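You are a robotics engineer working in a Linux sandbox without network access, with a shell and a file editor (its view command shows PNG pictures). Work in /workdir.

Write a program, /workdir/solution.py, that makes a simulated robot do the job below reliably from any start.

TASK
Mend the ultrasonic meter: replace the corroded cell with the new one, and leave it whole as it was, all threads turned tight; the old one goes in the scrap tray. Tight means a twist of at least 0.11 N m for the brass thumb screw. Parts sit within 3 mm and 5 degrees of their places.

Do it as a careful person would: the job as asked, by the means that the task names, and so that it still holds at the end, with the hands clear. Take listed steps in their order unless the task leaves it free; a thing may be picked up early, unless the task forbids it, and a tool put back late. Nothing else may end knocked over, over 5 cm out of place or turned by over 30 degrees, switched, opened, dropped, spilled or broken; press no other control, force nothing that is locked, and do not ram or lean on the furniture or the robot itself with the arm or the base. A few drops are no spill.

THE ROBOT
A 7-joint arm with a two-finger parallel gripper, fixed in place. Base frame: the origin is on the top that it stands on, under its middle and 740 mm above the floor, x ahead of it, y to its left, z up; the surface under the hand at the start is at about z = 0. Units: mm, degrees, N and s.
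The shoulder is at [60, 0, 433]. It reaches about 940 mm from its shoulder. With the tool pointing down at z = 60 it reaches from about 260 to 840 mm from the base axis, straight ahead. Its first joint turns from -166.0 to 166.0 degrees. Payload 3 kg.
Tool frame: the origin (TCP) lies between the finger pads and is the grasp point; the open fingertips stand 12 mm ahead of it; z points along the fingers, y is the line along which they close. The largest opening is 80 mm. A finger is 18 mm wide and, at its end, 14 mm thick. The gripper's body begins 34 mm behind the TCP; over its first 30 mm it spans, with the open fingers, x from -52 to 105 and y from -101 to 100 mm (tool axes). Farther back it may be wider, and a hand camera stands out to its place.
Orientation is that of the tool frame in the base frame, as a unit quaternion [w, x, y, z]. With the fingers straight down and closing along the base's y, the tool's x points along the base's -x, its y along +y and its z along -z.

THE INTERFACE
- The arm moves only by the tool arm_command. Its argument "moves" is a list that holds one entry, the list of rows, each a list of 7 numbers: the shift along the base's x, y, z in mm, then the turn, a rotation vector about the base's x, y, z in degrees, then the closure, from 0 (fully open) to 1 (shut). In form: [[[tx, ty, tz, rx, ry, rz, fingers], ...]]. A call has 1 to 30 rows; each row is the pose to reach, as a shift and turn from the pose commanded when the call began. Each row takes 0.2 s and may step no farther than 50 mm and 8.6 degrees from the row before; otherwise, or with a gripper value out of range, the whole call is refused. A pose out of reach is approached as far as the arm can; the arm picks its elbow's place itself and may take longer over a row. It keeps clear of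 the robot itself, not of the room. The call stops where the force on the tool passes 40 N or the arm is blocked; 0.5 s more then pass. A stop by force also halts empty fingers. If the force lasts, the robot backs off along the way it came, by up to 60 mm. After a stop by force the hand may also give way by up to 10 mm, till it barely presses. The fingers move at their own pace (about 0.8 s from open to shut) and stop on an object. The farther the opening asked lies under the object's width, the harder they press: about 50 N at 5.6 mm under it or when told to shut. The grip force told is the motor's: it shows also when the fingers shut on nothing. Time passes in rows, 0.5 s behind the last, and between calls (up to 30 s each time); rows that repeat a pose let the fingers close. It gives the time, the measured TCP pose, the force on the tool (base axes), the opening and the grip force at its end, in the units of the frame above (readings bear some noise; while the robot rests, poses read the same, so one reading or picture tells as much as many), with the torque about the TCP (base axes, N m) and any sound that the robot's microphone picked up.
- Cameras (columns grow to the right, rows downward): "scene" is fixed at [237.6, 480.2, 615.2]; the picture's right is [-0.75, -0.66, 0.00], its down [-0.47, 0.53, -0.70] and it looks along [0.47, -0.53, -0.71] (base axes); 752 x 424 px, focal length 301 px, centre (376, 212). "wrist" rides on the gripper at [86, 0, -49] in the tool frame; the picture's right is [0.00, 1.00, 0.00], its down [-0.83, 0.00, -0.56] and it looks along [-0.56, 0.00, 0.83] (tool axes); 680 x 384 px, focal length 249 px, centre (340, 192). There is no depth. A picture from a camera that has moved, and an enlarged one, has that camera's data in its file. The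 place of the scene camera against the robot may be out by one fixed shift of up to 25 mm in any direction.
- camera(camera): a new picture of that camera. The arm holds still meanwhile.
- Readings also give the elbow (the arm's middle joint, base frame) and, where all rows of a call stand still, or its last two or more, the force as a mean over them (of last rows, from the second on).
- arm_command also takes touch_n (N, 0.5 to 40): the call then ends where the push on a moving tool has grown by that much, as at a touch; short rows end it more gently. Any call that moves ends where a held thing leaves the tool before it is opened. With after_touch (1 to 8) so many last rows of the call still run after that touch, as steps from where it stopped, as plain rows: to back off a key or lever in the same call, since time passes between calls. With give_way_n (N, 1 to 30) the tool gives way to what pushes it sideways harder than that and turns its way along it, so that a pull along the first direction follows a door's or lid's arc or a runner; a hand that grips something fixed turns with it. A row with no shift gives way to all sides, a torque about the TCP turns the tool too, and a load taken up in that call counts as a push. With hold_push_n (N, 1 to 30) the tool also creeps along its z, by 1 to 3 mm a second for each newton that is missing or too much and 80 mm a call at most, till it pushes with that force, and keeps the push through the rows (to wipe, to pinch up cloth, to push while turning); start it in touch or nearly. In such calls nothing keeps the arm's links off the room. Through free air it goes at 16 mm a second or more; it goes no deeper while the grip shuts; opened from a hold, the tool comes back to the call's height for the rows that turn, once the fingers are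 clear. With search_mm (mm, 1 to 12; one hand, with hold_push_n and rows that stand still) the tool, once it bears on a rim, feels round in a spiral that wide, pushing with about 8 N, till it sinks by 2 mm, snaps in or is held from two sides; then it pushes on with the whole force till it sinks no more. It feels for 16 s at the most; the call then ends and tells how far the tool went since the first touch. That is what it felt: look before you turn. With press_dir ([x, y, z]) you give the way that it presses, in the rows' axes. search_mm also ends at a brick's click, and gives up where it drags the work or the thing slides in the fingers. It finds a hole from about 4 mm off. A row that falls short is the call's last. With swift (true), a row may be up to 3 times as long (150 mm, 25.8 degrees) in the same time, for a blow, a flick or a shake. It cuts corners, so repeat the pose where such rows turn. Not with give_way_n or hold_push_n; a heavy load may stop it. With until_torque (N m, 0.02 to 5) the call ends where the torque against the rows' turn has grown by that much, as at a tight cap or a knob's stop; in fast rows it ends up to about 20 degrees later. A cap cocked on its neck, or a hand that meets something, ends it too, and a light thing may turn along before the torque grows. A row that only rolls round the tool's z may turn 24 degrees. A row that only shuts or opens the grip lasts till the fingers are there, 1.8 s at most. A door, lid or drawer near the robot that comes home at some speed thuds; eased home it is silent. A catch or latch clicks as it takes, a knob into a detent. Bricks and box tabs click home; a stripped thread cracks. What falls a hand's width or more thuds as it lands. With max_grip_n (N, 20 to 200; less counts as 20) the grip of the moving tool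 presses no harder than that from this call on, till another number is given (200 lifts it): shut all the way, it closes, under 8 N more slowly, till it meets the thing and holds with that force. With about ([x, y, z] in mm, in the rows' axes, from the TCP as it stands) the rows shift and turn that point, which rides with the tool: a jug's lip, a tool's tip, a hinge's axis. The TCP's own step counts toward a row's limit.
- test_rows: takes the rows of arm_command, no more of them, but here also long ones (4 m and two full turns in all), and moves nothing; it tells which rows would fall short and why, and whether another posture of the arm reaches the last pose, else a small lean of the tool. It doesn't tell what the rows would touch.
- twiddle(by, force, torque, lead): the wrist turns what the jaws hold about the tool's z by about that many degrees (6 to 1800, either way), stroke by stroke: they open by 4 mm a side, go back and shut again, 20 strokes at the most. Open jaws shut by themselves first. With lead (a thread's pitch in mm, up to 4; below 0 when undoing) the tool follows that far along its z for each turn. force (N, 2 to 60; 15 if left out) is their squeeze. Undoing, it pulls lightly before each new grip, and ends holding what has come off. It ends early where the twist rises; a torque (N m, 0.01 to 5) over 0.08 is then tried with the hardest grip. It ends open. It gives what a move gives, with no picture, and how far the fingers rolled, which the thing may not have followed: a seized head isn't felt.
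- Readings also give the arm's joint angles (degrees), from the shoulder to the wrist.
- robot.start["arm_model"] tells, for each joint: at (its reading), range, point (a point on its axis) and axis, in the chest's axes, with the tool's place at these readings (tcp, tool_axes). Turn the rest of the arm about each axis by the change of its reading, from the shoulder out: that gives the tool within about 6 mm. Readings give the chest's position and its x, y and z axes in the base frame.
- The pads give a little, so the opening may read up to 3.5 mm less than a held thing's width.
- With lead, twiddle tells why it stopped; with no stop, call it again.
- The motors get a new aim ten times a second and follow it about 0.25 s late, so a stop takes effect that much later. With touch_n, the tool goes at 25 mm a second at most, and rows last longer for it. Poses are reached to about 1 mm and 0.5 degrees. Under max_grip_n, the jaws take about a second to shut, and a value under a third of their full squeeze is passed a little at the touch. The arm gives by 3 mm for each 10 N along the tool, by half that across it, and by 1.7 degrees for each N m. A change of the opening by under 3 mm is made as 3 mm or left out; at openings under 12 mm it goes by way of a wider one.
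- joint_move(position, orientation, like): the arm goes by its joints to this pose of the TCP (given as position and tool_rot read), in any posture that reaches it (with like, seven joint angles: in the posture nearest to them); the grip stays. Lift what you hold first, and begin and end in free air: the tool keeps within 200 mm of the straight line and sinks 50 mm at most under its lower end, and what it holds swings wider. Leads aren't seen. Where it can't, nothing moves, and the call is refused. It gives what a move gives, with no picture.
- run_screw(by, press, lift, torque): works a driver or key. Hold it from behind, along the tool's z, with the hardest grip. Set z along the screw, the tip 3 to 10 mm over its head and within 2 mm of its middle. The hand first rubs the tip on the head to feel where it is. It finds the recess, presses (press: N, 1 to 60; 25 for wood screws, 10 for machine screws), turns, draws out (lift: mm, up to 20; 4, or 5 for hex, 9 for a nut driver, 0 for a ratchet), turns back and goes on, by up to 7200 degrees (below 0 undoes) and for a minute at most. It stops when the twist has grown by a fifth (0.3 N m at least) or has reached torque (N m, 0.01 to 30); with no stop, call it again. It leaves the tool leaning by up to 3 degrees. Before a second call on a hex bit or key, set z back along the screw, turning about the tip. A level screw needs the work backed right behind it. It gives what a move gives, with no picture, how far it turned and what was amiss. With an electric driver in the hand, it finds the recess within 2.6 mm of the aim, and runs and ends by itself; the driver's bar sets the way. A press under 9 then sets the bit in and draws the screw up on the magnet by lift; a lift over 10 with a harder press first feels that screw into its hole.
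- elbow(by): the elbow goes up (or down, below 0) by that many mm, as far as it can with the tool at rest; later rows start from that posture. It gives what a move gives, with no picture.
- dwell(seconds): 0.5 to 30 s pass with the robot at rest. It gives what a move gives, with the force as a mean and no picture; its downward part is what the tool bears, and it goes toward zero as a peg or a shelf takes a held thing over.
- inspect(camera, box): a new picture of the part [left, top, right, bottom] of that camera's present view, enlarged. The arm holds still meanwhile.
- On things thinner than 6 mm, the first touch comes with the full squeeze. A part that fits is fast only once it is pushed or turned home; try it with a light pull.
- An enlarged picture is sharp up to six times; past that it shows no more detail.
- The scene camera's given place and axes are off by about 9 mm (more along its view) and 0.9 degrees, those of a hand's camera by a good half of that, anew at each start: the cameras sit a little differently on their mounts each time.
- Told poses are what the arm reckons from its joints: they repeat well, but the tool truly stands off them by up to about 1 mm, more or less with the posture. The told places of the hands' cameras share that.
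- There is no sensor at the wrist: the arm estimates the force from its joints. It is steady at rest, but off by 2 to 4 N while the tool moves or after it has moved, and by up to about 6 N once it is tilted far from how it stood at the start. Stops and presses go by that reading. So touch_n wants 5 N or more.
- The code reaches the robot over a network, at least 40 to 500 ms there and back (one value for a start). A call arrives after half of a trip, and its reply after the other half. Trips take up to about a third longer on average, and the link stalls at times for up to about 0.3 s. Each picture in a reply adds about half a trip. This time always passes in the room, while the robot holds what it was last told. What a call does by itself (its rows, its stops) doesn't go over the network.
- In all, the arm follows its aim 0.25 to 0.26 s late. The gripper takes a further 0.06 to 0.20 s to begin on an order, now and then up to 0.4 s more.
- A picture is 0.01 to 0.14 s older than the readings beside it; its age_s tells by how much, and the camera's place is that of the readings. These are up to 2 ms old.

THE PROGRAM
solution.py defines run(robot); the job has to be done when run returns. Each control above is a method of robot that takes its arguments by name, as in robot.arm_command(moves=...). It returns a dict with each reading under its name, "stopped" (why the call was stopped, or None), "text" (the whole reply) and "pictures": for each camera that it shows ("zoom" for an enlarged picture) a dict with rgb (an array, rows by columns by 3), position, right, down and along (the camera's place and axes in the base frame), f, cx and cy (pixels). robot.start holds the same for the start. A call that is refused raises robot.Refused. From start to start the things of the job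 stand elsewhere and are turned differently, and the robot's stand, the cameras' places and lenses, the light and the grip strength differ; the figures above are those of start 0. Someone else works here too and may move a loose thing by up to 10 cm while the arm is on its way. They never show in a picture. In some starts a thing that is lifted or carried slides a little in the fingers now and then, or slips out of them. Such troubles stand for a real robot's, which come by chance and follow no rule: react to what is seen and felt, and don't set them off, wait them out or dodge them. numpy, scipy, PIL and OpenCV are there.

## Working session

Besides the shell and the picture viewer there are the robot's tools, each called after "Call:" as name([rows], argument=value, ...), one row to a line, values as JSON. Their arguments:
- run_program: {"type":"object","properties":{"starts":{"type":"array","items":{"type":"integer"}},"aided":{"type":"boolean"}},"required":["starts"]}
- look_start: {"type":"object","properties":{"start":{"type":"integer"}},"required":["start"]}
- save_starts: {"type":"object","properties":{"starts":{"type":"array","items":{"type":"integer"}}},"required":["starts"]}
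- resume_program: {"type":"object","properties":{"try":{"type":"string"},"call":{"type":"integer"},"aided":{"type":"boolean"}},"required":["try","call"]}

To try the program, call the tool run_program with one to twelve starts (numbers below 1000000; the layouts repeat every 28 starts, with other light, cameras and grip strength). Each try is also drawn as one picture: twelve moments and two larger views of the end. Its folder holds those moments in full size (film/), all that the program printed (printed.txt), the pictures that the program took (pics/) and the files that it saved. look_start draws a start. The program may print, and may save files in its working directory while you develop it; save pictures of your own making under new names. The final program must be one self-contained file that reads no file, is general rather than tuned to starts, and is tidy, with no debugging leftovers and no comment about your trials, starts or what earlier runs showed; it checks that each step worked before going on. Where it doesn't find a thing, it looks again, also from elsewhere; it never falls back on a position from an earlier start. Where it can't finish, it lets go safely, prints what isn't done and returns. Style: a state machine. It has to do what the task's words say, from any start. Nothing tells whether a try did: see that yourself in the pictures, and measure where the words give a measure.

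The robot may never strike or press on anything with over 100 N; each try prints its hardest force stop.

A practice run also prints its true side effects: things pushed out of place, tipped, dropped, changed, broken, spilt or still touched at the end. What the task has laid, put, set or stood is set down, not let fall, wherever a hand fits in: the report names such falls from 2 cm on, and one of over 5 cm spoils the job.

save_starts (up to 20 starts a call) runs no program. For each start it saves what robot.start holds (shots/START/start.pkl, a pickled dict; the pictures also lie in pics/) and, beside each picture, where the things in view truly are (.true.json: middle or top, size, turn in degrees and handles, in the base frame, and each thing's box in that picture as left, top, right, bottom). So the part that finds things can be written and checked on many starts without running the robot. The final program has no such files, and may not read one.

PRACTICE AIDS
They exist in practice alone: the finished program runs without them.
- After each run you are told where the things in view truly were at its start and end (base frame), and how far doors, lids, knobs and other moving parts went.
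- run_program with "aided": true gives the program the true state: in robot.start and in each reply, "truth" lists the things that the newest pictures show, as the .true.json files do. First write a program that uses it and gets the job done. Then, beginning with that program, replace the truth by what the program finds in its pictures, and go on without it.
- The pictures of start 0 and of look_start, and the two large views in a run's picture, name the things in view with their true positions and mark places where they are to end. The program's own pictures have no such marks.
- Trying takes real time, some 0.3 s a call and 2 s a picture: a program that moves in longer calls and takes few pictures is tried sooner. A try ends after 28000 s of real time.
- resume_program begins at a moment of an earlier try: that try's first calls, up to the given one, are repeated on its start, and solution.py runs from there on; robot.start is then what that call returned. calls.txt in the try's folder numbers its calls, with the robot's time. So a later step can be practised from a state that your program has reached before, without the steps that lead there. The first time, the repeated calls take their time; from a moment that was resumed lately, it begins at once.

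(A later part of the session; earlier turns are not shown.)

Call:
run_program(starts=[10,12,13,14,15,16,19,21], aided=true)

```text
start 10: the program ran to its end; ended at 512 s after 228 calls; force stops 0; side effects: none; picture: runs/035_start10/film.png
truly, at the start (base frame, mm): white battery cover middle [490.0, 342.0, 92.0], turned 180.0 degrees; new cell middle [331.0, 400.0, 9.0], turned -146.0 degrees; brass thumb screw middle [534.0, 342.0, 97.0], turned -180.0 degrees; brass thumb screw middle [446.0, 342.0, 97.0], turned -180.0 degrees; scrap tray top [720.0, 220.0, 4.0], turned 0.0 degrees; leaflet middle [616.0, 12.0, 133.0], turned 177.0 degrees; scrap tray middle [720.0, 220.0, 15.0], turned 180.0 degrees
truly, at the end (base frame, mm): white battery cover middle [490.0, 342.0, 92.0], turned 180.0 degrees; brass thumb screw middle [534.0, 342.0, 97.0], turned -19.0 degrees; brass thumb screw middle [446.0, 342.0, 97.0], turned -26.0 degrees; corroded cell middle [721.0, 221.0, 13.0], turned 180.0 degrees; scrap tray top [720.0, 220.0, 4.0], turned 0.0 degrees; scrap tray middle [720.0, 220.0, 15.0], turned -180.0 degrees; leaflet middle [616.0, 12.0, 133.0], turned 177.0 degrees
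L S u u fC pC pull bin ct fc ins cc fC sC s s t t W

start 12: the program ran to its end; ended at 517 s after 230 calls; force stops 0; side effects: none; picture: runs/035_start12/film.png
truly, at the start (base frame, mm): white battery cover middle [588.0, -104.0, 92.0], turned 135.0 degrees; new cell middle [507.0, 23.0, 11.0], turned 6.0 degrees; brass thumb screw middle [619.0, -136.0, 97.0], turned 135.0 degrees; brass thumb screw middle [557.0, -73.0, 97.0], turned 135.0 degrees; scrap tray top [665.0, -353.0, 4.0], turned -45.0 degrees; leaflet middle [441.0, -408.0, 133.0], turned 128.0 degrees
truly, at the end (base frame, mm): white battery cover middle [589.0, -105.0, 92.0], turned 135.0 degrees; brass thumb screw middle [619.0, -136.0, 97.0], turned -67.0 degrees; brass thumb screw middle [557.0, -73.0, 97.0], turned -65.0 degrees; corroded cell middle [664.0, -353.0, 13.0], turned 136.0 degrees; scrap tray top [665.0, -353.0, 4.0], turned -45.0 degrees; scrap tray middle [665.0, -353.0, 15.0], turned 135.0 degrees; leaflet middle [441.0, -408.0, 133.0], turned 128.0 degrees
L S u u fC pC pull bin ct fc ins slid4 cc fC sC s s t t W

start 13: the program ran to its end; ended at 527 s after 229 calls; force stops 0; side effects: none; picture: runs/035_start13/film.png
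truly, at the start (base frame, mm): white battery cover middle [458.0, 305.0, 92.0], turned -135.0 degrees; new cell middle [284.0, 197.0, 9.0], turned 94.0 degrees; brass thumb screw middle [489.0, 337.0, 97.0], turned -135.0 degrees; brass thumb screw middle [427.0, 274.0, 97.0], turned -135.0 degrees; scrap tray top [707.0, 382.0, 4.0], turned 45.0 degrees; leaflet middle [581.0, 24.0, 133.0], turned -127.0 degrees; scrap tray middle [707.0, 382.0, 15.0], turned -135.0 degrees
truly, at the end (base frame, mm): white battery cover middle [458.0, 306.0, 92.0], turned -135.0 degrees; brass thumb screw middle [489.0, 337.0, 97.0], turned 24.0 degrees; brass thumb screw middle [427.0, 274.0, 97.0], turned 21.0 degrees; corroded cell middle [700.0, 383.0, 13.0], turned -135.0 degrees; scrap tray top [707.0, 382.0, 4.0], turned 45.0 degrees; leaflet middle [581.0, 24.0, 133.0], turned -127.0 degrees; scrap tray middle [707.0, 382.0, 15.0], turned -135.0 degrees
L S u u fC pC pull bin ct fc ins cc fC sC s s t t W

start 14: the program ran to its end; ended at 539 s after 229 calls; force stops 0; side effects: none; picture: runs/035_start14/film.png
truly, at the start (base frame, mm): white battery cover middle [158.0, 490.0, 92.0], turned -90.0 degrees; new cell middle [64.0, 401.0, 9.0], turned 21.0 degrees; brass thumb screw middle [158.0, 534.0, 97.0], turned -90.0 degrees; brass thumb screw middle [158.0, 446.0, 97.0], turned -90.0 degrees; scrap tray top [280.0, 720.0, 4.0], turned 90.0 degrees
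truly, at the end (base frame, mm): white battery cover middle [158.0, 490.0, 92.0], turned -90.0 degrees; brass thumb screw middle [158.0, 534.0, 97.0], turned 71.0 degrees; brass thumb screw middle [158.0, 446.0, 97.0], turned 71.0 degrees; corroded cell middle [278.0, 717.0, 13.0], turned -90.0 degrees; scrap tray top [280.0, 720.0, 4.0], turned 90.0 degrees; scrap tray middle [280.0, 720.0, 15.0], turned -90.0 degrees; leaflet middle [494.0, 520.0, 133.0], turned -96.0 degrees
L S u u fC pC pull bin ct fc ins cc fC sC s s t t W

start 15: the program ran to its end; ended at 549 s after 229 calls; force stops 0; side effects: none; picture: runs/035_start15/film.png
truly, at the start (base frame, mm): white battery cover middle [211.0, 482.0, 92.0], turned -135.0 degrees; new cell middle [44.0, 313.0, 13.0], turned 43.0 degrees; brass thumb screw middle [242.0, 513.0, 97.0], turned -135.0 degrees; brass thumb screw middle [180.0, 451.0, 97.0], turned -135.0 degrees; scrap tray top [460.0, 559.0, 4.0], turned 45.0 degrees; leaflet middle [411.0, 208.0, 133.0], turned -136.0 degrees; scrap tray middle [460.0, 559.0, 15.0], turned -135.0 degrees
truly, at the end (base frame, mm): white battery cover middle [211.0, 483.0, 92.0], turned -135.0 degrees; brass thumb screw middle [242.0, 513.0, 97.0], turned 28.0 degrees; brass thumb screw middle [180.0, 451.0, 97.0], turned 17.0 degrees; corroded cell middle [461.0, 558.0, 13.0], turned -135.0 degrees; scrap tray top [460.0, 559.0, 4.0], turned 45.0 degrees; scrap tray middle [460.0, 559.0, 15.0], turned -135.0 degrees; leaflet middle [411.0, 208.0, 133.0], turned -136.0 degrees
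L S u u fC pC pull bin ct fc ins cc fC sC s s t t W

start 16: the program ran to its end; ended at 628 s after 285 calls; force stops 0; side effects: none; picture: runs/035_start16/film.png
truly, at the start (base frame, mm): white battery cover middle [490.0, 342.0, 92.0], turned 180.0 degrees; new cell middle [360.0, 445.0, 9.0], turned 6.0 degrees; brass thumb screw middle [534.0, 342.0, 97.0], turned -180.0 degrees; brass thumb screw middle [446.0, 342.0, 97.0], turned -180.0 degrees; scrap tray top [720.0, 220.0, 4.0], turned 0.0 degrees; leaflet middle [614.0, -19.0, 133.0], turned -179.0 degrees
truly, at the end (base frame, mm): white battery cover middle [490.0, 341.0, 92.0], turned -180.0 degrees; brass thumb screw middle [534.0, 342.0, 97.0], turned -19.0 degrees; brass thumb screw middle [446.0, 342.0, 97.0], turned -27.0 degrees; corroded cell middle [721.0, 219.0, 13.0], turned -179.0 degrees; scrap tray top [720.0, 220.0, 4.0], turned 0.0 degrees; scrap tray middle [720.0, 220.0, 15.0], turned 180.0 degrees; leaflet middle [614.0, -19.0, 133.0], turned -179.0 degrees
L S u u fC pC pull bin ct fc ins cc fC sC !Dropped(cover) BACK fC sC held-unseen held-unseen held-unseen held-unseen slid5 slid4 !Blocked(the cover does not get to its place) BACK pC fC sC s s t t W

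start 19: the program ran to its end; ended at 525 s after 227 calls; force stops 0; side effects: none; picture: runs/035_start19/film.png
truly, at the start (base frame, mm): white battery cover middle [540.0, 342.0, 92.0], turned 180.0 degrees; new cell middle [467.0, 517.0, 9.0], turned -103.0 degrees; brass thumb screw middle [584.0, 342.0, 97.0], turned -180.0 degrees; brass thumb screw middle [496.0, 342.0, 97.0], turned -180.0 degrees; scrap tray top [770.0, 220.0, 4.0], turned 0.0 degrees; leaflet middle [433.0, 50.0, 133.0], turned 166.0 degrees
truly, at the end (base frame, mm): white battery cover middle [540.0, 342.0, 92.0], turned -180.0 degrees; brass thumb screw middle [584.0, 342.0, 97.0], turned -21.0 degrees; brass thumb screw middle [496.0, 342.0, 97.0], turned -21.0 degrees; corroded cell middle [767.0, 220.0, 13.0], turned 180.0 degrees; scrap tray top [770.0, 220.0, 4.0], turned 0.0 degrees; leaflet middle [433.0, 50.0, 133.0], turned 166.0 degrees; scrap tray middle [770.0, 220.0, 15.0], turned 180.0 degrees
L S u u fC pC pull bin ct fc ins cc fC sC s s t t W

start 21: the program ran to its end; ended at 528 s after 230 calls; force stops 0; side effects: none; picture: runs/035_start21/film.png
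truly, at the start (base frame, mm): white battery cover middle [540.0, 242.0, 92.0], turned 180.0 degrees; new cell middle [437.0, 338.0, 9.0], turned 164.0 degrees; brass thumb screw middle [584.0, 242.0, 97.0], turned -180.0 degrees; brass thumb screw middle [496.0, 242.0, 97.0], turned -180.0 degrees; scrap tray top [770.0, 120.0, 4.0], turned 0.0 degrees; leaflet middle [635.0, -67.0, 133.0], turned -176.0 degrees; scrap tray middle [770.0, 120.0, 15.0], turned 180.0 degrees
truly, at the end (base frame, mm): white battery cover middle [540.0, 242.0, 92.0], turned 180.0 degrees; brass thumb screw middle [584.0, 242.0, 97.0], turned -21.0 degrees; brass thumb screw middle [496.0, 242.0, 97.0], turned -24.0 degrees; corroded cell middle [768.0, 119.0, 13.0], turned 136.0 degrees; scrap tray top [770.0, 120.0, 4.0], turned 0.0 degrees; leaflet middle [635.0, -67.0, 133.0], turned -176.0 degrees; scrap tray middle [770.0, 120.0, 15.0], turned 180.0 degrees
L S u u fC pC pull bin ct fc ins cc fC sC s s t t W
```

```bash
cd /workdir && ls && wc -l src/*.py
```

```text
bak
base.py
build.sh
cal1.py
cal2.py
cal3.py
cal4.py
cal5.py
cal6.py
e0.npy
ed.py
ex1.py
geo.py
mont.py
pics
preset.py
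runs
shots
show.sh
solution.py
src
start0
t1.py
t10.py
t2.py
t3.py
t4.py
t5.py
t6.py
t7.py
t8.py
t9.py
tab.py
x_cell.py
x_drop.py
x_notight.py
x_wrist.py
  196 src/a_geom.py
  199 src/b_view.py
  342 src/c_find.py
  198 src/d_arm.py
  666 src/e_job.py
   90 src/z_dev.py
 1691 total
```

```bash
cd /workdir && cat src/e_job.py
```

```text
# ---------------------------------------------------------------- ways to grasp

@dataclass
class Grasp:
    """A way to take a cell: the tool's pose in the cell's frame, and the cell's in the tool's once it is centred."""
    cost: float
    tool: np.ndarray
    opening: float
    width: float
    in_hand: np.ndarray


# opening, shift across the cell, turn about the upright, lean about the cell's axis, cost
SIDE_GRIPS = [(34, 0, 0, 0, 0), (25, 0, 0, 0, 1)] + [
    (opening, side * shift, side * turn, side * lean, cost) for side in (-1, 1)
    for opening, shift, turn, lean, cost in ((50, 12, 0, 0, 5), (76, 25, 0, 0, 8), (25, 0, 0, 10, 5),
                                             (40, 0, 25, 0, 6), (48, 0, 38, 0, 12))]
# opening, shift along the cell, turn about the upright, cost
END_GRIPS = [(66, 0, 0, 0), (58, 0, 0, 1), (80, -11, 0, 4), (80, 11, 0, 4), (72, 0, -12, 6), (72, 0, 12, 6)]


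@cache
def cell_grasps():
    """All the ways to take a lying cell, by its sides or by its ends, the plainest first."""
    grasps = []
    for facing, height, tilt, along in grid((0, 180), (4.5, 6, 7.5, 9), (0, -12, 12, -24, 24, -36, 36),
                                            (0, -4, 4, -11, 11, -18, 18)):
        hand = motion(rz=facing) @ motion(ry=tilt) @ motion(z=height) @ DOWN
        for opening, shift, turn, lean, cost in SIDE_GRIPS:
            grasps.append(Grasp(cost + height + abs(tilt) + abs(along) / 2,
                                motion(along, shift, rx=lean) @ motion(rz=turn) @ hand,
                                opening, 2 * CELL_RADIUS, inverse(motion(along) @ hand)))
    for facing, height, tilt in grid((90, 270), (4.5, 7, 10, 13, 16), range(-48, 49, 6)):
        above = motion(z=height) @ DOWN
        for opening, along, turn, cost in END_GRIPS:
            grasps.append(Grasp(cost + height + abs(tilt) / 2 + 12,
                                motion(along, rz=facing + turn) @ motion(ry=tilt) @ above,
                                opening, CELL_LENGTH, inverse(motion(rz=facing) @ above)))
    return sorted(grasps, key=lambda grasp: grasp.cost)


def upright(pose):
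    """The same long axis, rolled so that y is level."""
    return level(*place(pose), yaw_of(pose)) @ motion(ry=-np.degrees(np.arcsin(pose[2, 0])))


def from_above(frame, height):
    """The tool pointing down at that height of a frame, facing the way along its x that suits the wrist."""
    return min((frame @ motion(z=height, rz=facing) @ DOWN for facing in (0, 180)), key=wrist_strain)


def first_found(poses):
    return next((pose for pose in poses if pose is not None), None)


# ---------------------------------------------------------------- the job

TRAVEL_Z = 380.0
COVER_REST_Y, COVER_CARRY_Z, COVER_OPENING = 57.0, 108.0, 58.0
HOLDER_LEAN = 7.0
STROKE, STROKE_ROWS = 235.0, 10
TIGHT_TORQUES = (0.15, 0.15, 0.125, 0.125)


class Job:
    """What is known of the bench, and one method for each state. A state returns the next one's name."""

    def __init__(self, robot):
        self.arm = Arm(robot)
        self.start_views = [View(picture) for picture in robot.start["pictures"].values()]
        self.meter = self.leaflet = None
        self.things = dict.fromkeys(SHAPES)  # where each loose thing last was
        self.screws = {1: "tight", -1: "tight"}
        self.cover_state = "on"  # or "parked", "astray", "in the way"
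        self.surveyed = self.old_pulled = self.old_binned = self.new_seated = False

    @property
    def wanted_cell(self):
        return "new cell" if self.old_binned else "old cell"

    @property
    def cover_home(self):
        return raised(self.meter, DECK_Z)

    @property
    def seat(self):
        """A cell's place in the holder, rolled so that the hand on it leans away from the parked cover."""
        return self.meter @ motion(z=CELL_SEAT_Z, rx=HOLDER_LEAN)

    def left_to_do(self):
        steps = [("the old cell is not in the scrap tray", self.old_binned),
                 ("the new cell is not in the meter", self.new_seated),
                 ("the cover is not on the meter", self.cover_state == "on"),
                 ("the thumb screws are not tight", all(state == "tight" for state in self.screws.values()))]
        return [words for words, done in steps if not done]

    def choose_step(self):
        screws = set(self.screws.values())
        if not self.surveyed:
            return "locate_meter"
        if not self.new_seated:
            if screws != {"loose"}:
                return "undo_screw"
            if self.cover_state != "parked":
                return "fetch_cover"
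            return "fetch_cell" if self.old_pulled else "pull_old_cell"
        if self.cover_state != "on":
            return "fetch_cover" if screws == {"loose"} else "undo_screw"
        if "loose" in screws:
            return "start_screw"
        return "tighten_screw" if "started" in screws else "withdraw"

    # ------------------------------------------------------------ getting about

    def obstacles(self, *without):
        """All that is known to be in the way, but for what is held and what is named."""
        without += (self.arm.load.name,) if self.arm.load else ()
        solids = [(np.eye(4), box) for box in ROBOT_STAND + [TABLE] * ("table" not in without)]
        solids += [(self.meter, box) for box in METER_PARTS + CELL_HOLDER + SCREW_STAND + PEG_STRIP]
        if self.leaflet is not None:
            solids += [(self.leaflet @ pose, box) for pose, box in leaflet_solids()]
        for name, pose in self.things.items():
            if pose is not None and name not in without:
                solids += [(pose, box) for box in SHAPES[name]]
        return pack(solids)

    def room(self, tool, obstacles, opening=None):
        return gap(pack(self.arm.solids(tool, opening)), obstacles)

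    def travel(self, goal):
        """Go to a pose by the lowest way that keeps clear of everything known."""
        start, obstacles = self.arm.pose, self.obstacles()
        margin, step = (15.0, 20.0) if self.arm.load else (8.0, 40.0)
        if distance(start, goal) < 12:
            margin = max(min(margin, self.room(start, obstacles) - 1, self.room(goal, obstacles) - 1), 2.0)
        heights = np.arange(max(start[2, 3], goal[2, 3]), TRAVEL_Z + 6, 6)
        ways = [(start, goal)] + [(raised(start, z - start[2, 3]), raised(goal, z - goal[2, 3])) for z in heights]
        for first, last in ways:
            if all(self.room(pose, obstacles) > margin for pose in straight_way(first, last, 12, 6)):
                break
        corners = [pose for pose, end in ((first, start), (last, goal)) if distance(pose, end) > 1]
        self.arm.move(*corners, goal, step=step)

    def lookout(self, point, z, wrist):
        """A clear pose at least that high above a point, drawn in toward the robot as far as the arm needs."""
        offset = np.asarray(point)[:2] - SHOULDER
        tool = tool_at((*(SHOULDER + np.clip(np.linalg.norm(offset), 330, 720) * unit(offset)), z), wrist)
        while self.meter is not None and tool[2, 3] < TRAVEL_Z and self.room(tool, self.obstacles()) < 20:
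            tool = raised(tool, 20)
        return tool

    def search(self, name, find):
        """Look for a loose thing above its last place, then from all round. Gives the view that showed it."""
        last = self.things[name]
        spots = [] if last is None else [(place(last), last[2, 3] + 150, wrist_angle(self.arm.pose))]
        spots += [] if last is None else [(place(last), 240, wrist) for wrist in (70, -50, -170)]
        spots += [(place(self.meter), 320, wrist) for wrist in (-170, -50, 70)]
        spots += [(apply(self.meter, (x, y, 0)), 280, wrist)
                  for x, y, wrist in ((220, 0, -170), (120, -150, -50), (-150, -120, 70), (-180, 90, -50),
                                      (90, 120, -170), (220, 0, 10), (0, -120, 60), (-100, 100, 60))]
        for point, z, wrist in spots:
            self.travel(self.lookout(point, z, np.clip(wrist, -170, 70)))
            view = self.arm.look()
            pose = find(view)
            if pose is not None:
                self.things[name] = pose
                return view
        raise Unfinished(f"the {name} was not found")

    def free_spot(self, yaws, z, opening):
        """A pose for the held thing on the open table in front of the meter, with its origin at height z."""
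        load, obstacles, here = self.arm.load, self.obstacles("table"), place(self.arm.pose)[:2]
        others = [pose for name, pose in self.things.items()
                  if name in ("cover", self.wanted_cell) and name != load.name and pose is not None]
        choices = []
        for x, y, yaw in grid(range(-240, 261, 20), range(-160, 61, 20), yaws):
            spot = self.meter @ level(x, y, z, yaw)
            tool, crowding = spot @ inverse(load.pose), sum(max(190 - distance(spot, other), 0) for other in others)
            choices.append((np.linalg.norm(place(spot)[:2] - here) + abs(yaw) + 3 * crowding
                            + 10 * wrist_strain(tool), tool))
        for margin in (14, 6):
            for _, tool in sorted(choices, key=lambda choice: choice[0]):
                if reachable(tool) and self.room(tool, obstacles, opening) > margin:
                    return tool @ load.pose
        raise Unfinished("there is no free place on the table")

    def take(self, tool, load):
        """Go down to a tool pose with open fingers and shut them on the thing."""
        arm = self.arm
        left = arm.feel(tool, 9)
        if left > 4:
            raise Blocked("the fingers met something on the way down")
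        if left > 0.8 and arm.reading["stopped"]:
            arm.move(raised(arm.pose, 1))
        arm.shut(200)
        if not arm.holds(load.width):
            raise Blocked(f"the fingers did not close on the {load.name}")
        arm.load = load

    def release(self, opening, rise):
        """Let go of the held thing and draw the hand up."""
        self.things[self.arm.load.name] = self.arm.held
        self.arm.open(opening)
        self.arm.move(raised(self.arm.pose, rise))

    def close_look(self, pose, box, margin):
        return self.arm.look_at(apply(pose, corners_of(grown(box, margin))))

    # ------------------------------------------------------------ getting to know the bench

    def locate_meter(self):
        arm = self.arm
        spots = [place(pose) for view in self.start_views for score, pose in find_meter(view)[:2] if score > 0.75]
        arm.move(raised(arm.pose, max(TRAVEL_Z - arm.pose[2, 3], 0)))
        for spot, wrist in [(spot, 0.0) for spot in spots] + [(place(arm.pose), wrist) for wrist in (-45, 45, -135)]:
            arm.move(self.lookout(spot, TRAVEL_Z, wrist))
            for score, meter in find_meter(arm.look())[:2]:
                if score > 0.75 and self.confirm_meter(meter):
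                    return "survey"
        raise Unfinished("the meter was not found")

    def confirm_meter(self, meter):
        """Look at a likely meter from another side; a drawing or a chance likeness doesn't stay in place."""
        self.arm.move(self.lookout(place(meter), TRAVEL_Z, 65.0))
        view = self.arm.look()
        for score, again in find_meter(view)[:3]:
            if score > 0.75 and distance(again, meter) < 35 and abs(wrap(yaw_of(again) - yaw_of(meter))) < 12:
                self.set_meter(again)
                self.arm.cast = view.cast
                return True
        return False

    def set_meter(self, meter):
        self.meter = meter
        self.things.update({"cover": self.cover_home, "old cell": self.seat})

    def survey(self):
        arm, views = self.arm, []
        for wrist in (65.0, -55.0, -170.0):
            self.travel(self.lookout(place(self.meter), 340.0, wrist))
            views.append(arm.look())
        self.leaflet = find_leaflet(views, self.meter)
        self.calibrate_camera()
        for view in views:
            view.pose = view.told @ motion(*arm.mount_error)
        self.leaflet = find_leaflet(views, self.meter)
        self.things["scrap tray"] = first_found(find_tray(view) for view in views)
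        self.things["new cell"] = first_found(find_cell(view, "new cell", self.meter, self.leaflet) for view in views)
        self.surveyed = True
        self.note("survey", leaflet=self.leaflet, tray=self.things["scrap tray"], new=self.things["new cell"])
        return "choose_step"

    def calibrate_camera(self):
        arm, sightings = self.arm, []
        for wrist, x, z in ((-170, 75, 185), (-110, -35, 175), (-50, 75, 175), (10, -35, 190), (70, 75, 180)):
            self.travel(tool_at(apply(self.meter, (x, 45, z)), wrist))
            view = self.close_look(self.meter, (*LCD, LCD_Z, LCD_Z), 24)
            view.blockers += [(self.cover_home, box) for box in [grown(COVER_BOX, 1)] + HEAD_BOXES]
            rough = match_lcd(view, self.meter, 26, np.arange(-6, 6.1, 1.5))
            pose, share = fit_outline([view], lcd_outline, rough, (5, 5, 8, 1, 1, 3), (3, 1.5, 0.8), dark_line=True)
            self.note("lcd", share=share, pose=pose)
            if share > 0.7:
                sightings.append((view, pose))
        if len(sightings) < 3:
            raise Blocked("the display was not made out")
        arm.mount_error, meter, strain = calibrate(sightings, self.meter)
        self.set_meter(meter)
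        self.note("calibrated", strain=strain, mount=arm.mount_error, meter=self.meter)

    # ------------------------------------------------------------ the thumb screws

    def screw_pose(self, end, out, wrist):
        """The tool on the head of a screw that stands out by that many mm."""
        return tool_at(apply(self.meter, (end * SCREW_X, 0, DECK_Z + COVER_HEIGHT + 14 + out)), wrist)

    def reach_screw(self, end, out, wrist):
        goal = self.screw_pose(end, out, wrist)
        self.arm.open(30)
        self.travel(raised(goal, 28))
        if self.arm.feel(goal, 9) > 3:
            raise Blocked("the fingers met something at a screw")

    def stroke(self, way, grip):
        """Grip the head, turn it (1 undoes, -1 tightens) along its thread, let go and roll back."""
        rise, opened = way * THREAD_PITCH * STROKE / 360, 1 - 28 / 80
        shares = np.arange(1, STROKE_ROWS + 1) / STROKE_ROWS
        turn = [[0, 0, rise * share, 0, 0, way * STROKE * share, 1.0] for share in shares]
        back = [[0, 0, rise, 0, 0, way * STROKE * (1 - share), opened] for share in (0, *shares, 1)]
        self.arm.shut(grip)
        if not self.arm.holds(2 * HEAD_RADIUS):
            raise Blocked("the fingers did not close on a screw's head")
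        stopped = self.arm.rows(turn + turn[-1:] + back)
        if stopped:
            raise Blocked(stopped)

    def screw_is_held(self):
        """Try the screw between the fingers with a light pull."""
        arm = self.arm
        arm.shut(200)
        start = arm.aim
        held = arm.feel(raised(start, 3.5), 8, step=1.2) > 1.8
< truncated lines 304-360 >
...osely at the lying cover; gives whether it was made out."""
        guess = self.things["cover"]
        cover = fit_cover(self.close_look(guess, COVER_BOX, 10), guess, (5, 4, 4, 4, 5, 4))
        self.note("seen", cover=cover)
        if cover is not None:
            self.things["cover"] = cover
        return cover is not None

    def plan_cover_grasp(self):
        """The plainest tool pose on the cover that leaves the hand clear of all else, and the cover's pose in it."""
        cover, obstacles = self.things["cover"], self.obstacles("cover")
        for lean, along, height in grid((0, -12, 12, -24, 24), (0, -15, 15), (23, 27, 31)):
            square = from_above(cover @ motion(along), height)
            tool = square @ motion(rx=lean)
            if reachable(tool) and gap(pack(hand_solids(tool, COVER_OPENING, COVER_WIDTH)), obstacles) > 1.5:
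                return tool, inverse(square) @ cover
        raise Blocked("the fingers find no room at the cover")

    def fetch_cover(self):
        arm, last = self.arm, self.things["cover"]
        arm.open(COVER_OPENING)
        if self.cover_state != "on":
            self.search("cover", lambda view: find_cover(view, last))
        if self.cover_state != "in the way":
            self.cover_state = "astray"
        self.travel(raised(self.plan_cover_grasp()[0], 45))
        if not self.measure_cover():
            return "fetch_cover"
        cover, (grasp, in_hand) = self.things["cover"], self.plan_cover_grasp()
        arm.move(raised(grasp, 20))
        self.take(grasp, Load("cover", COVER_WIDTH, in_hand))
        if arm.feel(raised(arm.pose, 6), 14, step=2) > 3 and misfit(COVER_BOX, cover, self.cover_home) < 3:
            arm.move(grasp)
            self.release(COVER_OPENING, 30)
            self.cover_state, self.screws = "on", dict.fromkeys(self.screws, "started")
            return "choose_step"
        arm.move(raised(grasp, max(COVER_CARRY_Z - cover[2, 3], 12) if cover[2, 3] > 60 else 22), step=8)
        return "seat_cover" if self.new_seated else "park_cover"

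    def measure_held_cover(self):
        guess = self.arm.held
        cover = fit_cover(self.close_look(guess, COVER_BOX, 8), guess, (8, 0.7, 5, 0.5, 8, 0.7))
        self.note("held", cover=cover, guess=guess)
        if cover is not None:
            self.arm.load.pose = inverse(self.arm.pose) @ cover

    def ease_cover(self, goal):
        """Level the cover and feel its way to a pose close by, looking how it lies in the fingers."""
        arm = self.arm
        for attempt in range(5):
            x, y, z = place(arm.held)
            arm.move(arm.bringing(level(x, y, max(z + attempt, goal[2, 3]), yaw_of(arm.held))), step=6)
            arm.feel(arm.bringing(goal), 10)
            self.measure_held_cover()
            if misfit(COVER_BOX, arm.held, goal) < 2:
                return
        raise Blocked("the cover does not get to its place")

    def set_cover_down(self, goal):
        """Carry the cover low and set it down; gives how far from that pose it then lies."""
        arm = self.arm
        over = raised(goal, COVER_CARRY_Z - goal[2, 3] if goal[2, 3] > 60 else 22)
        if min(arm.held[2, 3], goal[2, 3]) < 60:
            self.travel(arm.bringing(raised(over, 10)))
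        self.measure_held_cover()
        self.ease_cover(over)
        self.ease_cover(raised(goal, 9))
        arm.move(arm.bringing(raised(goal, 8)))
        down = arm.bringing(raised(goal, -1.5))
        if arm.feel(down, 12, step=2) > 4:
            arm.feel(down, 12, step=2)
        self.release(COVER_OPENING, 45)
        return misfit(COVER_BOX, self.things["cover"], goal) if self.measure_cover() else np.inf

    def park_cover(self):
        """The cover rests on the meter's flat top, a short way off, unless it has to go on the table."""
        if self.cover_state != "in the way" and self.arm.held[2, 3] > 60:
            goal = self.meter @ motion(y=COVER_REST_Y, z=LCD_Z)
        else:
            goal = self.free_spot((0,), 0, COVER_OPENING)
        if self.set_cover_down(goal) < 4:
            self.cover_state = "parked"
        return "choose_step"

    def seat_cover(self):
        if self.set_cover_down(self.cover_home) < 2.5:
            self.things["cover"], self.cover_state = self.cover_home, "on"
        return "choose_step"

    # ------------------------------------------------------------ the cells

    def suits_holder(self, in_hand, width, obstacles, leeway=0):
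        """Whether a cell that is held in that way can be pressed into the holder."""
        tool = self.seat @ inverse(in_hand)
        return (width < CELL_LENGTH and reachable(tool) and wrist_strain(tool) < 6 + leeway
                and tilt_of(tool) < 16 + 2 * leeway and gap(pack(hand_solids(tool, 25, width)), obstacles) > 1 - leeway)

    def plan_cell_grasp(self, name):
        """The plainest way to take a cell that leaves the hand clear of all else, or None."""
        cell, obstacles, best = self.things[name], self.obstacles(name), (np.inf, None)
        for grasp in cell_grasps():
            if grasp.cost > best[0]:
                break
            tool = cell @ grasp.tool
            if reachable(tool) and gap(pack(hand_solids(tool, grasp.opening, grasp.width)), obstacles) > 0.8:
                cost = grasp.cost + wrist_strain(tool) + max(40 - gap(pack(wrist_solids(tool)), obstacles), 0) / 2
                if name == "new cell":
                    direct = self.suits_holder(grasp.in_hand, grasp.width, obstacles)
                    cost += wrist_strain(self.seat @ inverse(grasp.in_hand)) if direct else 14
                best = min(best, (cost, grasp), key=lambda plan: plan[0])
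        return best[1]

    def fetch_cell(self):
        arm, name = self.arm, self.wanted_cell

        def find(view):
            return find_cell(view, name, self.meter, self.leaflet)

        far = self.search(name, find)
        rough, grasp = self.things[name], self.plan_cell_grasp(name)
        self.note("rough", cell=rough, cost=grasp and grasp.cost)
        arm.open(grasp.opening if grasp else 50)
        self.travel(raised(rough @ grasp.tool, 50) if grasp else self.lookout(place(rough), 80, wrist_angle(arm.pose)))
        near = self.close_look(rough, CELL_BOX, 18)
        cell = find(near)
        if cell is None or distance(cell, rough) > 12:
            self.things[name] = rough if cell is None else cell
            return "fetch_cell"
        cell, share = fit_outline([near, far], cell_outline, cell, (4, 4, 4, .01, 5, 6), (3, 1.5, 1))
        self.things[name] = cell = upright(raised(cell, max(CELL_RADIUS - cell[2, 3], 0)))
        grasp = self.plan_cell_grasp(name)
        if grasp is None:
            if distance(cell, self.things["cover"]) < 190:
                self.cover_state = "in the way"
            raise Blocked(f"the fingers find no room at the {name}")
        tool = cell @ grasp.tool
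        self.note("fine", cell=cell, share=share, cost=grasp.cost, tool=tool, opening=grasp.opening, width=grasp.width)
        arm.open(grasp.opening)
        self.travel(raised(tool, 28))
        self.take(tool, Load(name, grasp.width, grasp.in_hand))
        arm.move(raised(tool, 25), step=8)
        return "insert_cell" if self.old_binned else "bin_old_cell"

    def pull_old_cell(self):
        grasp = from_above(self.seat, 4.5)
        self.arm.open(25)
        self.travel(raised(grasp, 28))
        self.old_pulled = True
        self.take(grasp, Load("old cell", 2 * CELL_RADIUS, inverse(grasp) @ self.seat))
        self.arm.move(raised(grasp, 25), step=4)
        return "bin_old_cell"

    def plan_drop(self):
        """A tool pose that holds the cell just over the tray's floor."""
        arm, obstacles, choices = self.arm, self.obstacles("scrap tray"), []
        for x, y, yaw, tilt in grid((0, -22, 22), (0, -10, 10), range(0, 360, 15), (0, -10, 10, -20, 20)):
            z = TRAY_FLOOR + CELL_RADIUS + 3 + 26 * np.sin(np.radians(abs(tilt)))
            tool = arm.bringing(self.things["scrap tray"] @ level(x, y, z, yaw) @ motion(ry=tilt))
            roll = abs(wrist_angle(tool) - wrist_angle(arm.pose))
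            across = abs(np.sin(np.radians(yaw))) * (20 if arm.load.width < CELL_LENGTH else 200)
            choices.append((abs(x) + 3 * abs(y) + 4 * abs(tilt) + 0.1 * roll + across + 3 * wrist_strain(tool), tool))
        for _, tool in sorted(choices, key=lambda choice: choice[0]):
            if reachable(tool) and self.room(tool, obstacles, arm.width + 9) > 6:
                return tool
        raise Blocked("the tray is out of reach")

    def bin_old_cell(self):
        arm = self.arm
        if self.things["scrap tray"] is None:
            self.search("scrap tray", find_tray)
        drop = self.plan_drop()
        self.travel(self.lookout(place(drop) - 55 * drop[:3, 0], 120, wrist_angle(drop)))
        last, self.things["scrap tray"] = self.things["scrap tray"], find_tray(arm.look())
        self.note("seen", tray=self.things["scrap tray"])
        if self.things["scrap tray"] is None or distance(last, self.things["scrap tray"]) > 15:
            return "bin_old_cell"
        drop = self.plan_drop()
        self.travel(raised(drop, 40))
        if arm.feel(drop, 7) > 15:
            raise Blocked("the cell met something over the tray")
        self.release(arm.width + 9, 100)
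        return "check_tray"

    def check_tray(self):
        self.arm.open(COVER_OPENING)
        tray = self.things["scrap tray"]
        view = self.close_look(tray, TRAY_PARTS[-1], 25)
        floor = apply(tray, grid(range(-62, 63, 2), range(-42, 43, 2), [TRAY_FLOOR + CELL_RADIUS]))
        area = 4 * np.count_nonzero(view.sample(view.hue_map("brown"), view.project(floor)) > 0.06)
        self.note("binned", old=self.things["old cell"], area=area)
        self.old_binned = area > 120
        return "choose_step"

    def lay_cell_down(self):
        """Put the cell on the open table, where it can be taken as the holder needs."""
        arm, opening = self.arm, self.arm.width + 10
        goal = arm.bringing(self.free_spot(range(-90, 91, 30), CELL_RADIUS + 0.5, opening))
        self.travel(raised(goal, 20))
        arm.feel(goal, 7)
        self.release(opening, 30)
        return "choose_step"

    def measure_held_cell(self):
        """See how the cell lies in the fingers; gives whether it can go into the holder like that."""
        arm = self.arm
        cell = fit_held_cell(self.close_look(arm.held, CELL_BOX, 10), arm.load.name, arm.held)
        self.note("held", cell=cell, guess=arm.held)
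        if cell is not None:
            arm.load.pose = inverse(arm.pose) @ cell
        return cell is not None and self.suits_holder(arm.load.pose, arm.load.width, self.obstacles(), leeway=2)

    def insert_cell(self):
        arm, seat = self.arm, self.seat
        if not self.suits_holder(arm.load.pose, arm.load.width, self.obstacles(), leeway=1):
            return "lay_cell_down"
        self.travel(arm.bringing(motion(*(-45 * self.meter[:3, 1])) @ raised(seat, 34)))
        for height in (34, 21):
            if not self.measure_held_cell():
                return "lay_cell_down"
            arm.move(arm.bringing(raised(seat, height)), step=15)
        self.measure_held_cell()
        arm.move(arm.bringing(raised(seat, 19)))
        arm.feel(arm.bringing(raised(seat, -6)), 22, step=2.5)
        self.note("pressed", cell=arm.held, force=arm.force)
        if arm.held[2, 3] > seat[2, 3] + 4:
            arm.move(raised(arm.pose, 20), step=5)
            return "insert_cell"
        arm.move(arm.pose)
        self.release(25, 25)
        return "check_cell"

    def check_cell(self):
        """Press the cell home with the shut fingertips, and see that it lies the right way round."""
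        arm, seat = self.arm, upright(self.seat)
        on_top = from_above(seat, CELL_RADIUS + FINGERTIP)
        arm.open(6)
        arm.move(raised(on_top, 10))
        arm.feel(raised(on_top, -6), 18, step=2.5)
        proud = arm.pose[2, 3] - on_top[2, 3]
        arm.move(raised(on_top, 42))
        arm.open(COVER_OPENING)
        cell = find_cell(self.close_look(seat, CELL_BOX, 12), "new cell", self.meter, self.leaflet)
        self.note("seated", proud=proud, cell=cell)
        self.new_seated = cell is not None and -3 < proud < 1.5 and misfit((-25, 25, 0, 0, 0, 0), cell, seat) < 3
        return "choose_step"

    # ------------------------------------------------------------ ending, and mishaps

    def withdraw(self):
        self.travel(self.lookout(place(self.meter), 280, -45))
        return "done"

    def draw_clear(self):
        arm = self.arm
        if not arm.load and (arm.reading["gripper_force"] > 3 or arm.closure == 1):
            arm.open(np.clip(arm.width + 9, 25, 80))
        arm.follow(straight_way(arm.pose, raised(arm.pose, np.clip(TRAVEL_Z - arm.pose[2, 3], 0, 35)), 10))

    def back_off(self):
        """Get clear after a mishap; what is still held is set down, to be taken afresh."""
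        self.draw_clear()
        if self.arm.load:
            return "park_cover" if self.arm.load.name == "cover" else "lay_cell_down"
        return "choose_step"

    def give_up(self, mishaps):
        """Set down what is held, let go and take the hand away."""
        arm = self.arm
        with suppress(*mishaps):
            if arm.load:
                getattr(self, self.back_off())()
        with suppress(*mishaps):
            if arm.load:
                arm.feel(raised(arm.pose, FINGERTIP - arm.pose[2, 3]), 7)
                arm.open(min(arm.width + 10, 80))
        with suppress(*mishaps):
            self.draw_clear()

    def note(self, *a, **k):
        pass


# Each state, and how often it may be entered before the job is given up.
STATES = {"locate_meter": 3, "survey": 3, "choose_step": 90, "undo_screw": 10, "fetch_cover": 16, "park_cover": 8,
          "pull_old_cell": 3, "bin_old_cell": 10, "check_tray": 5, "fetch_cell": 24, "lay_cell_down": 8,
          "insert_cell": 12, "check_cell": 6, "seat_cover": 8, "start_screw": 8, "tighten_screw": 6, "withdraw": 3,
          "back_off": 24}


def run(robot):
    job, state, visits = Job(robot), "locate_meter", Counter()
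    setbacks = (Blocked, robot.Refused, ValueError, cv2.error)  # the last two come from fits that break down
    try:
        while state != "done":
            visits[state] += 1
            if visits[state] > STATES[state]:
                raise Unfinished(f"the step {state} failed again and again")
            try:
                state = getattr(job, state)()
            except Dropped as dropped:
                name, pose = dropped.args
                job.things[name], state = pose, "back_off"
            except setbacks:
                state = "back_off"
    except Unfinished as reason:
        job.give_up(setbacks + (Dropped, Unfinished))
        print(f"Stopped: {reason}. Not done: {'; '.join(job.left_to_do()) or 'the hand is not back'}.")
```

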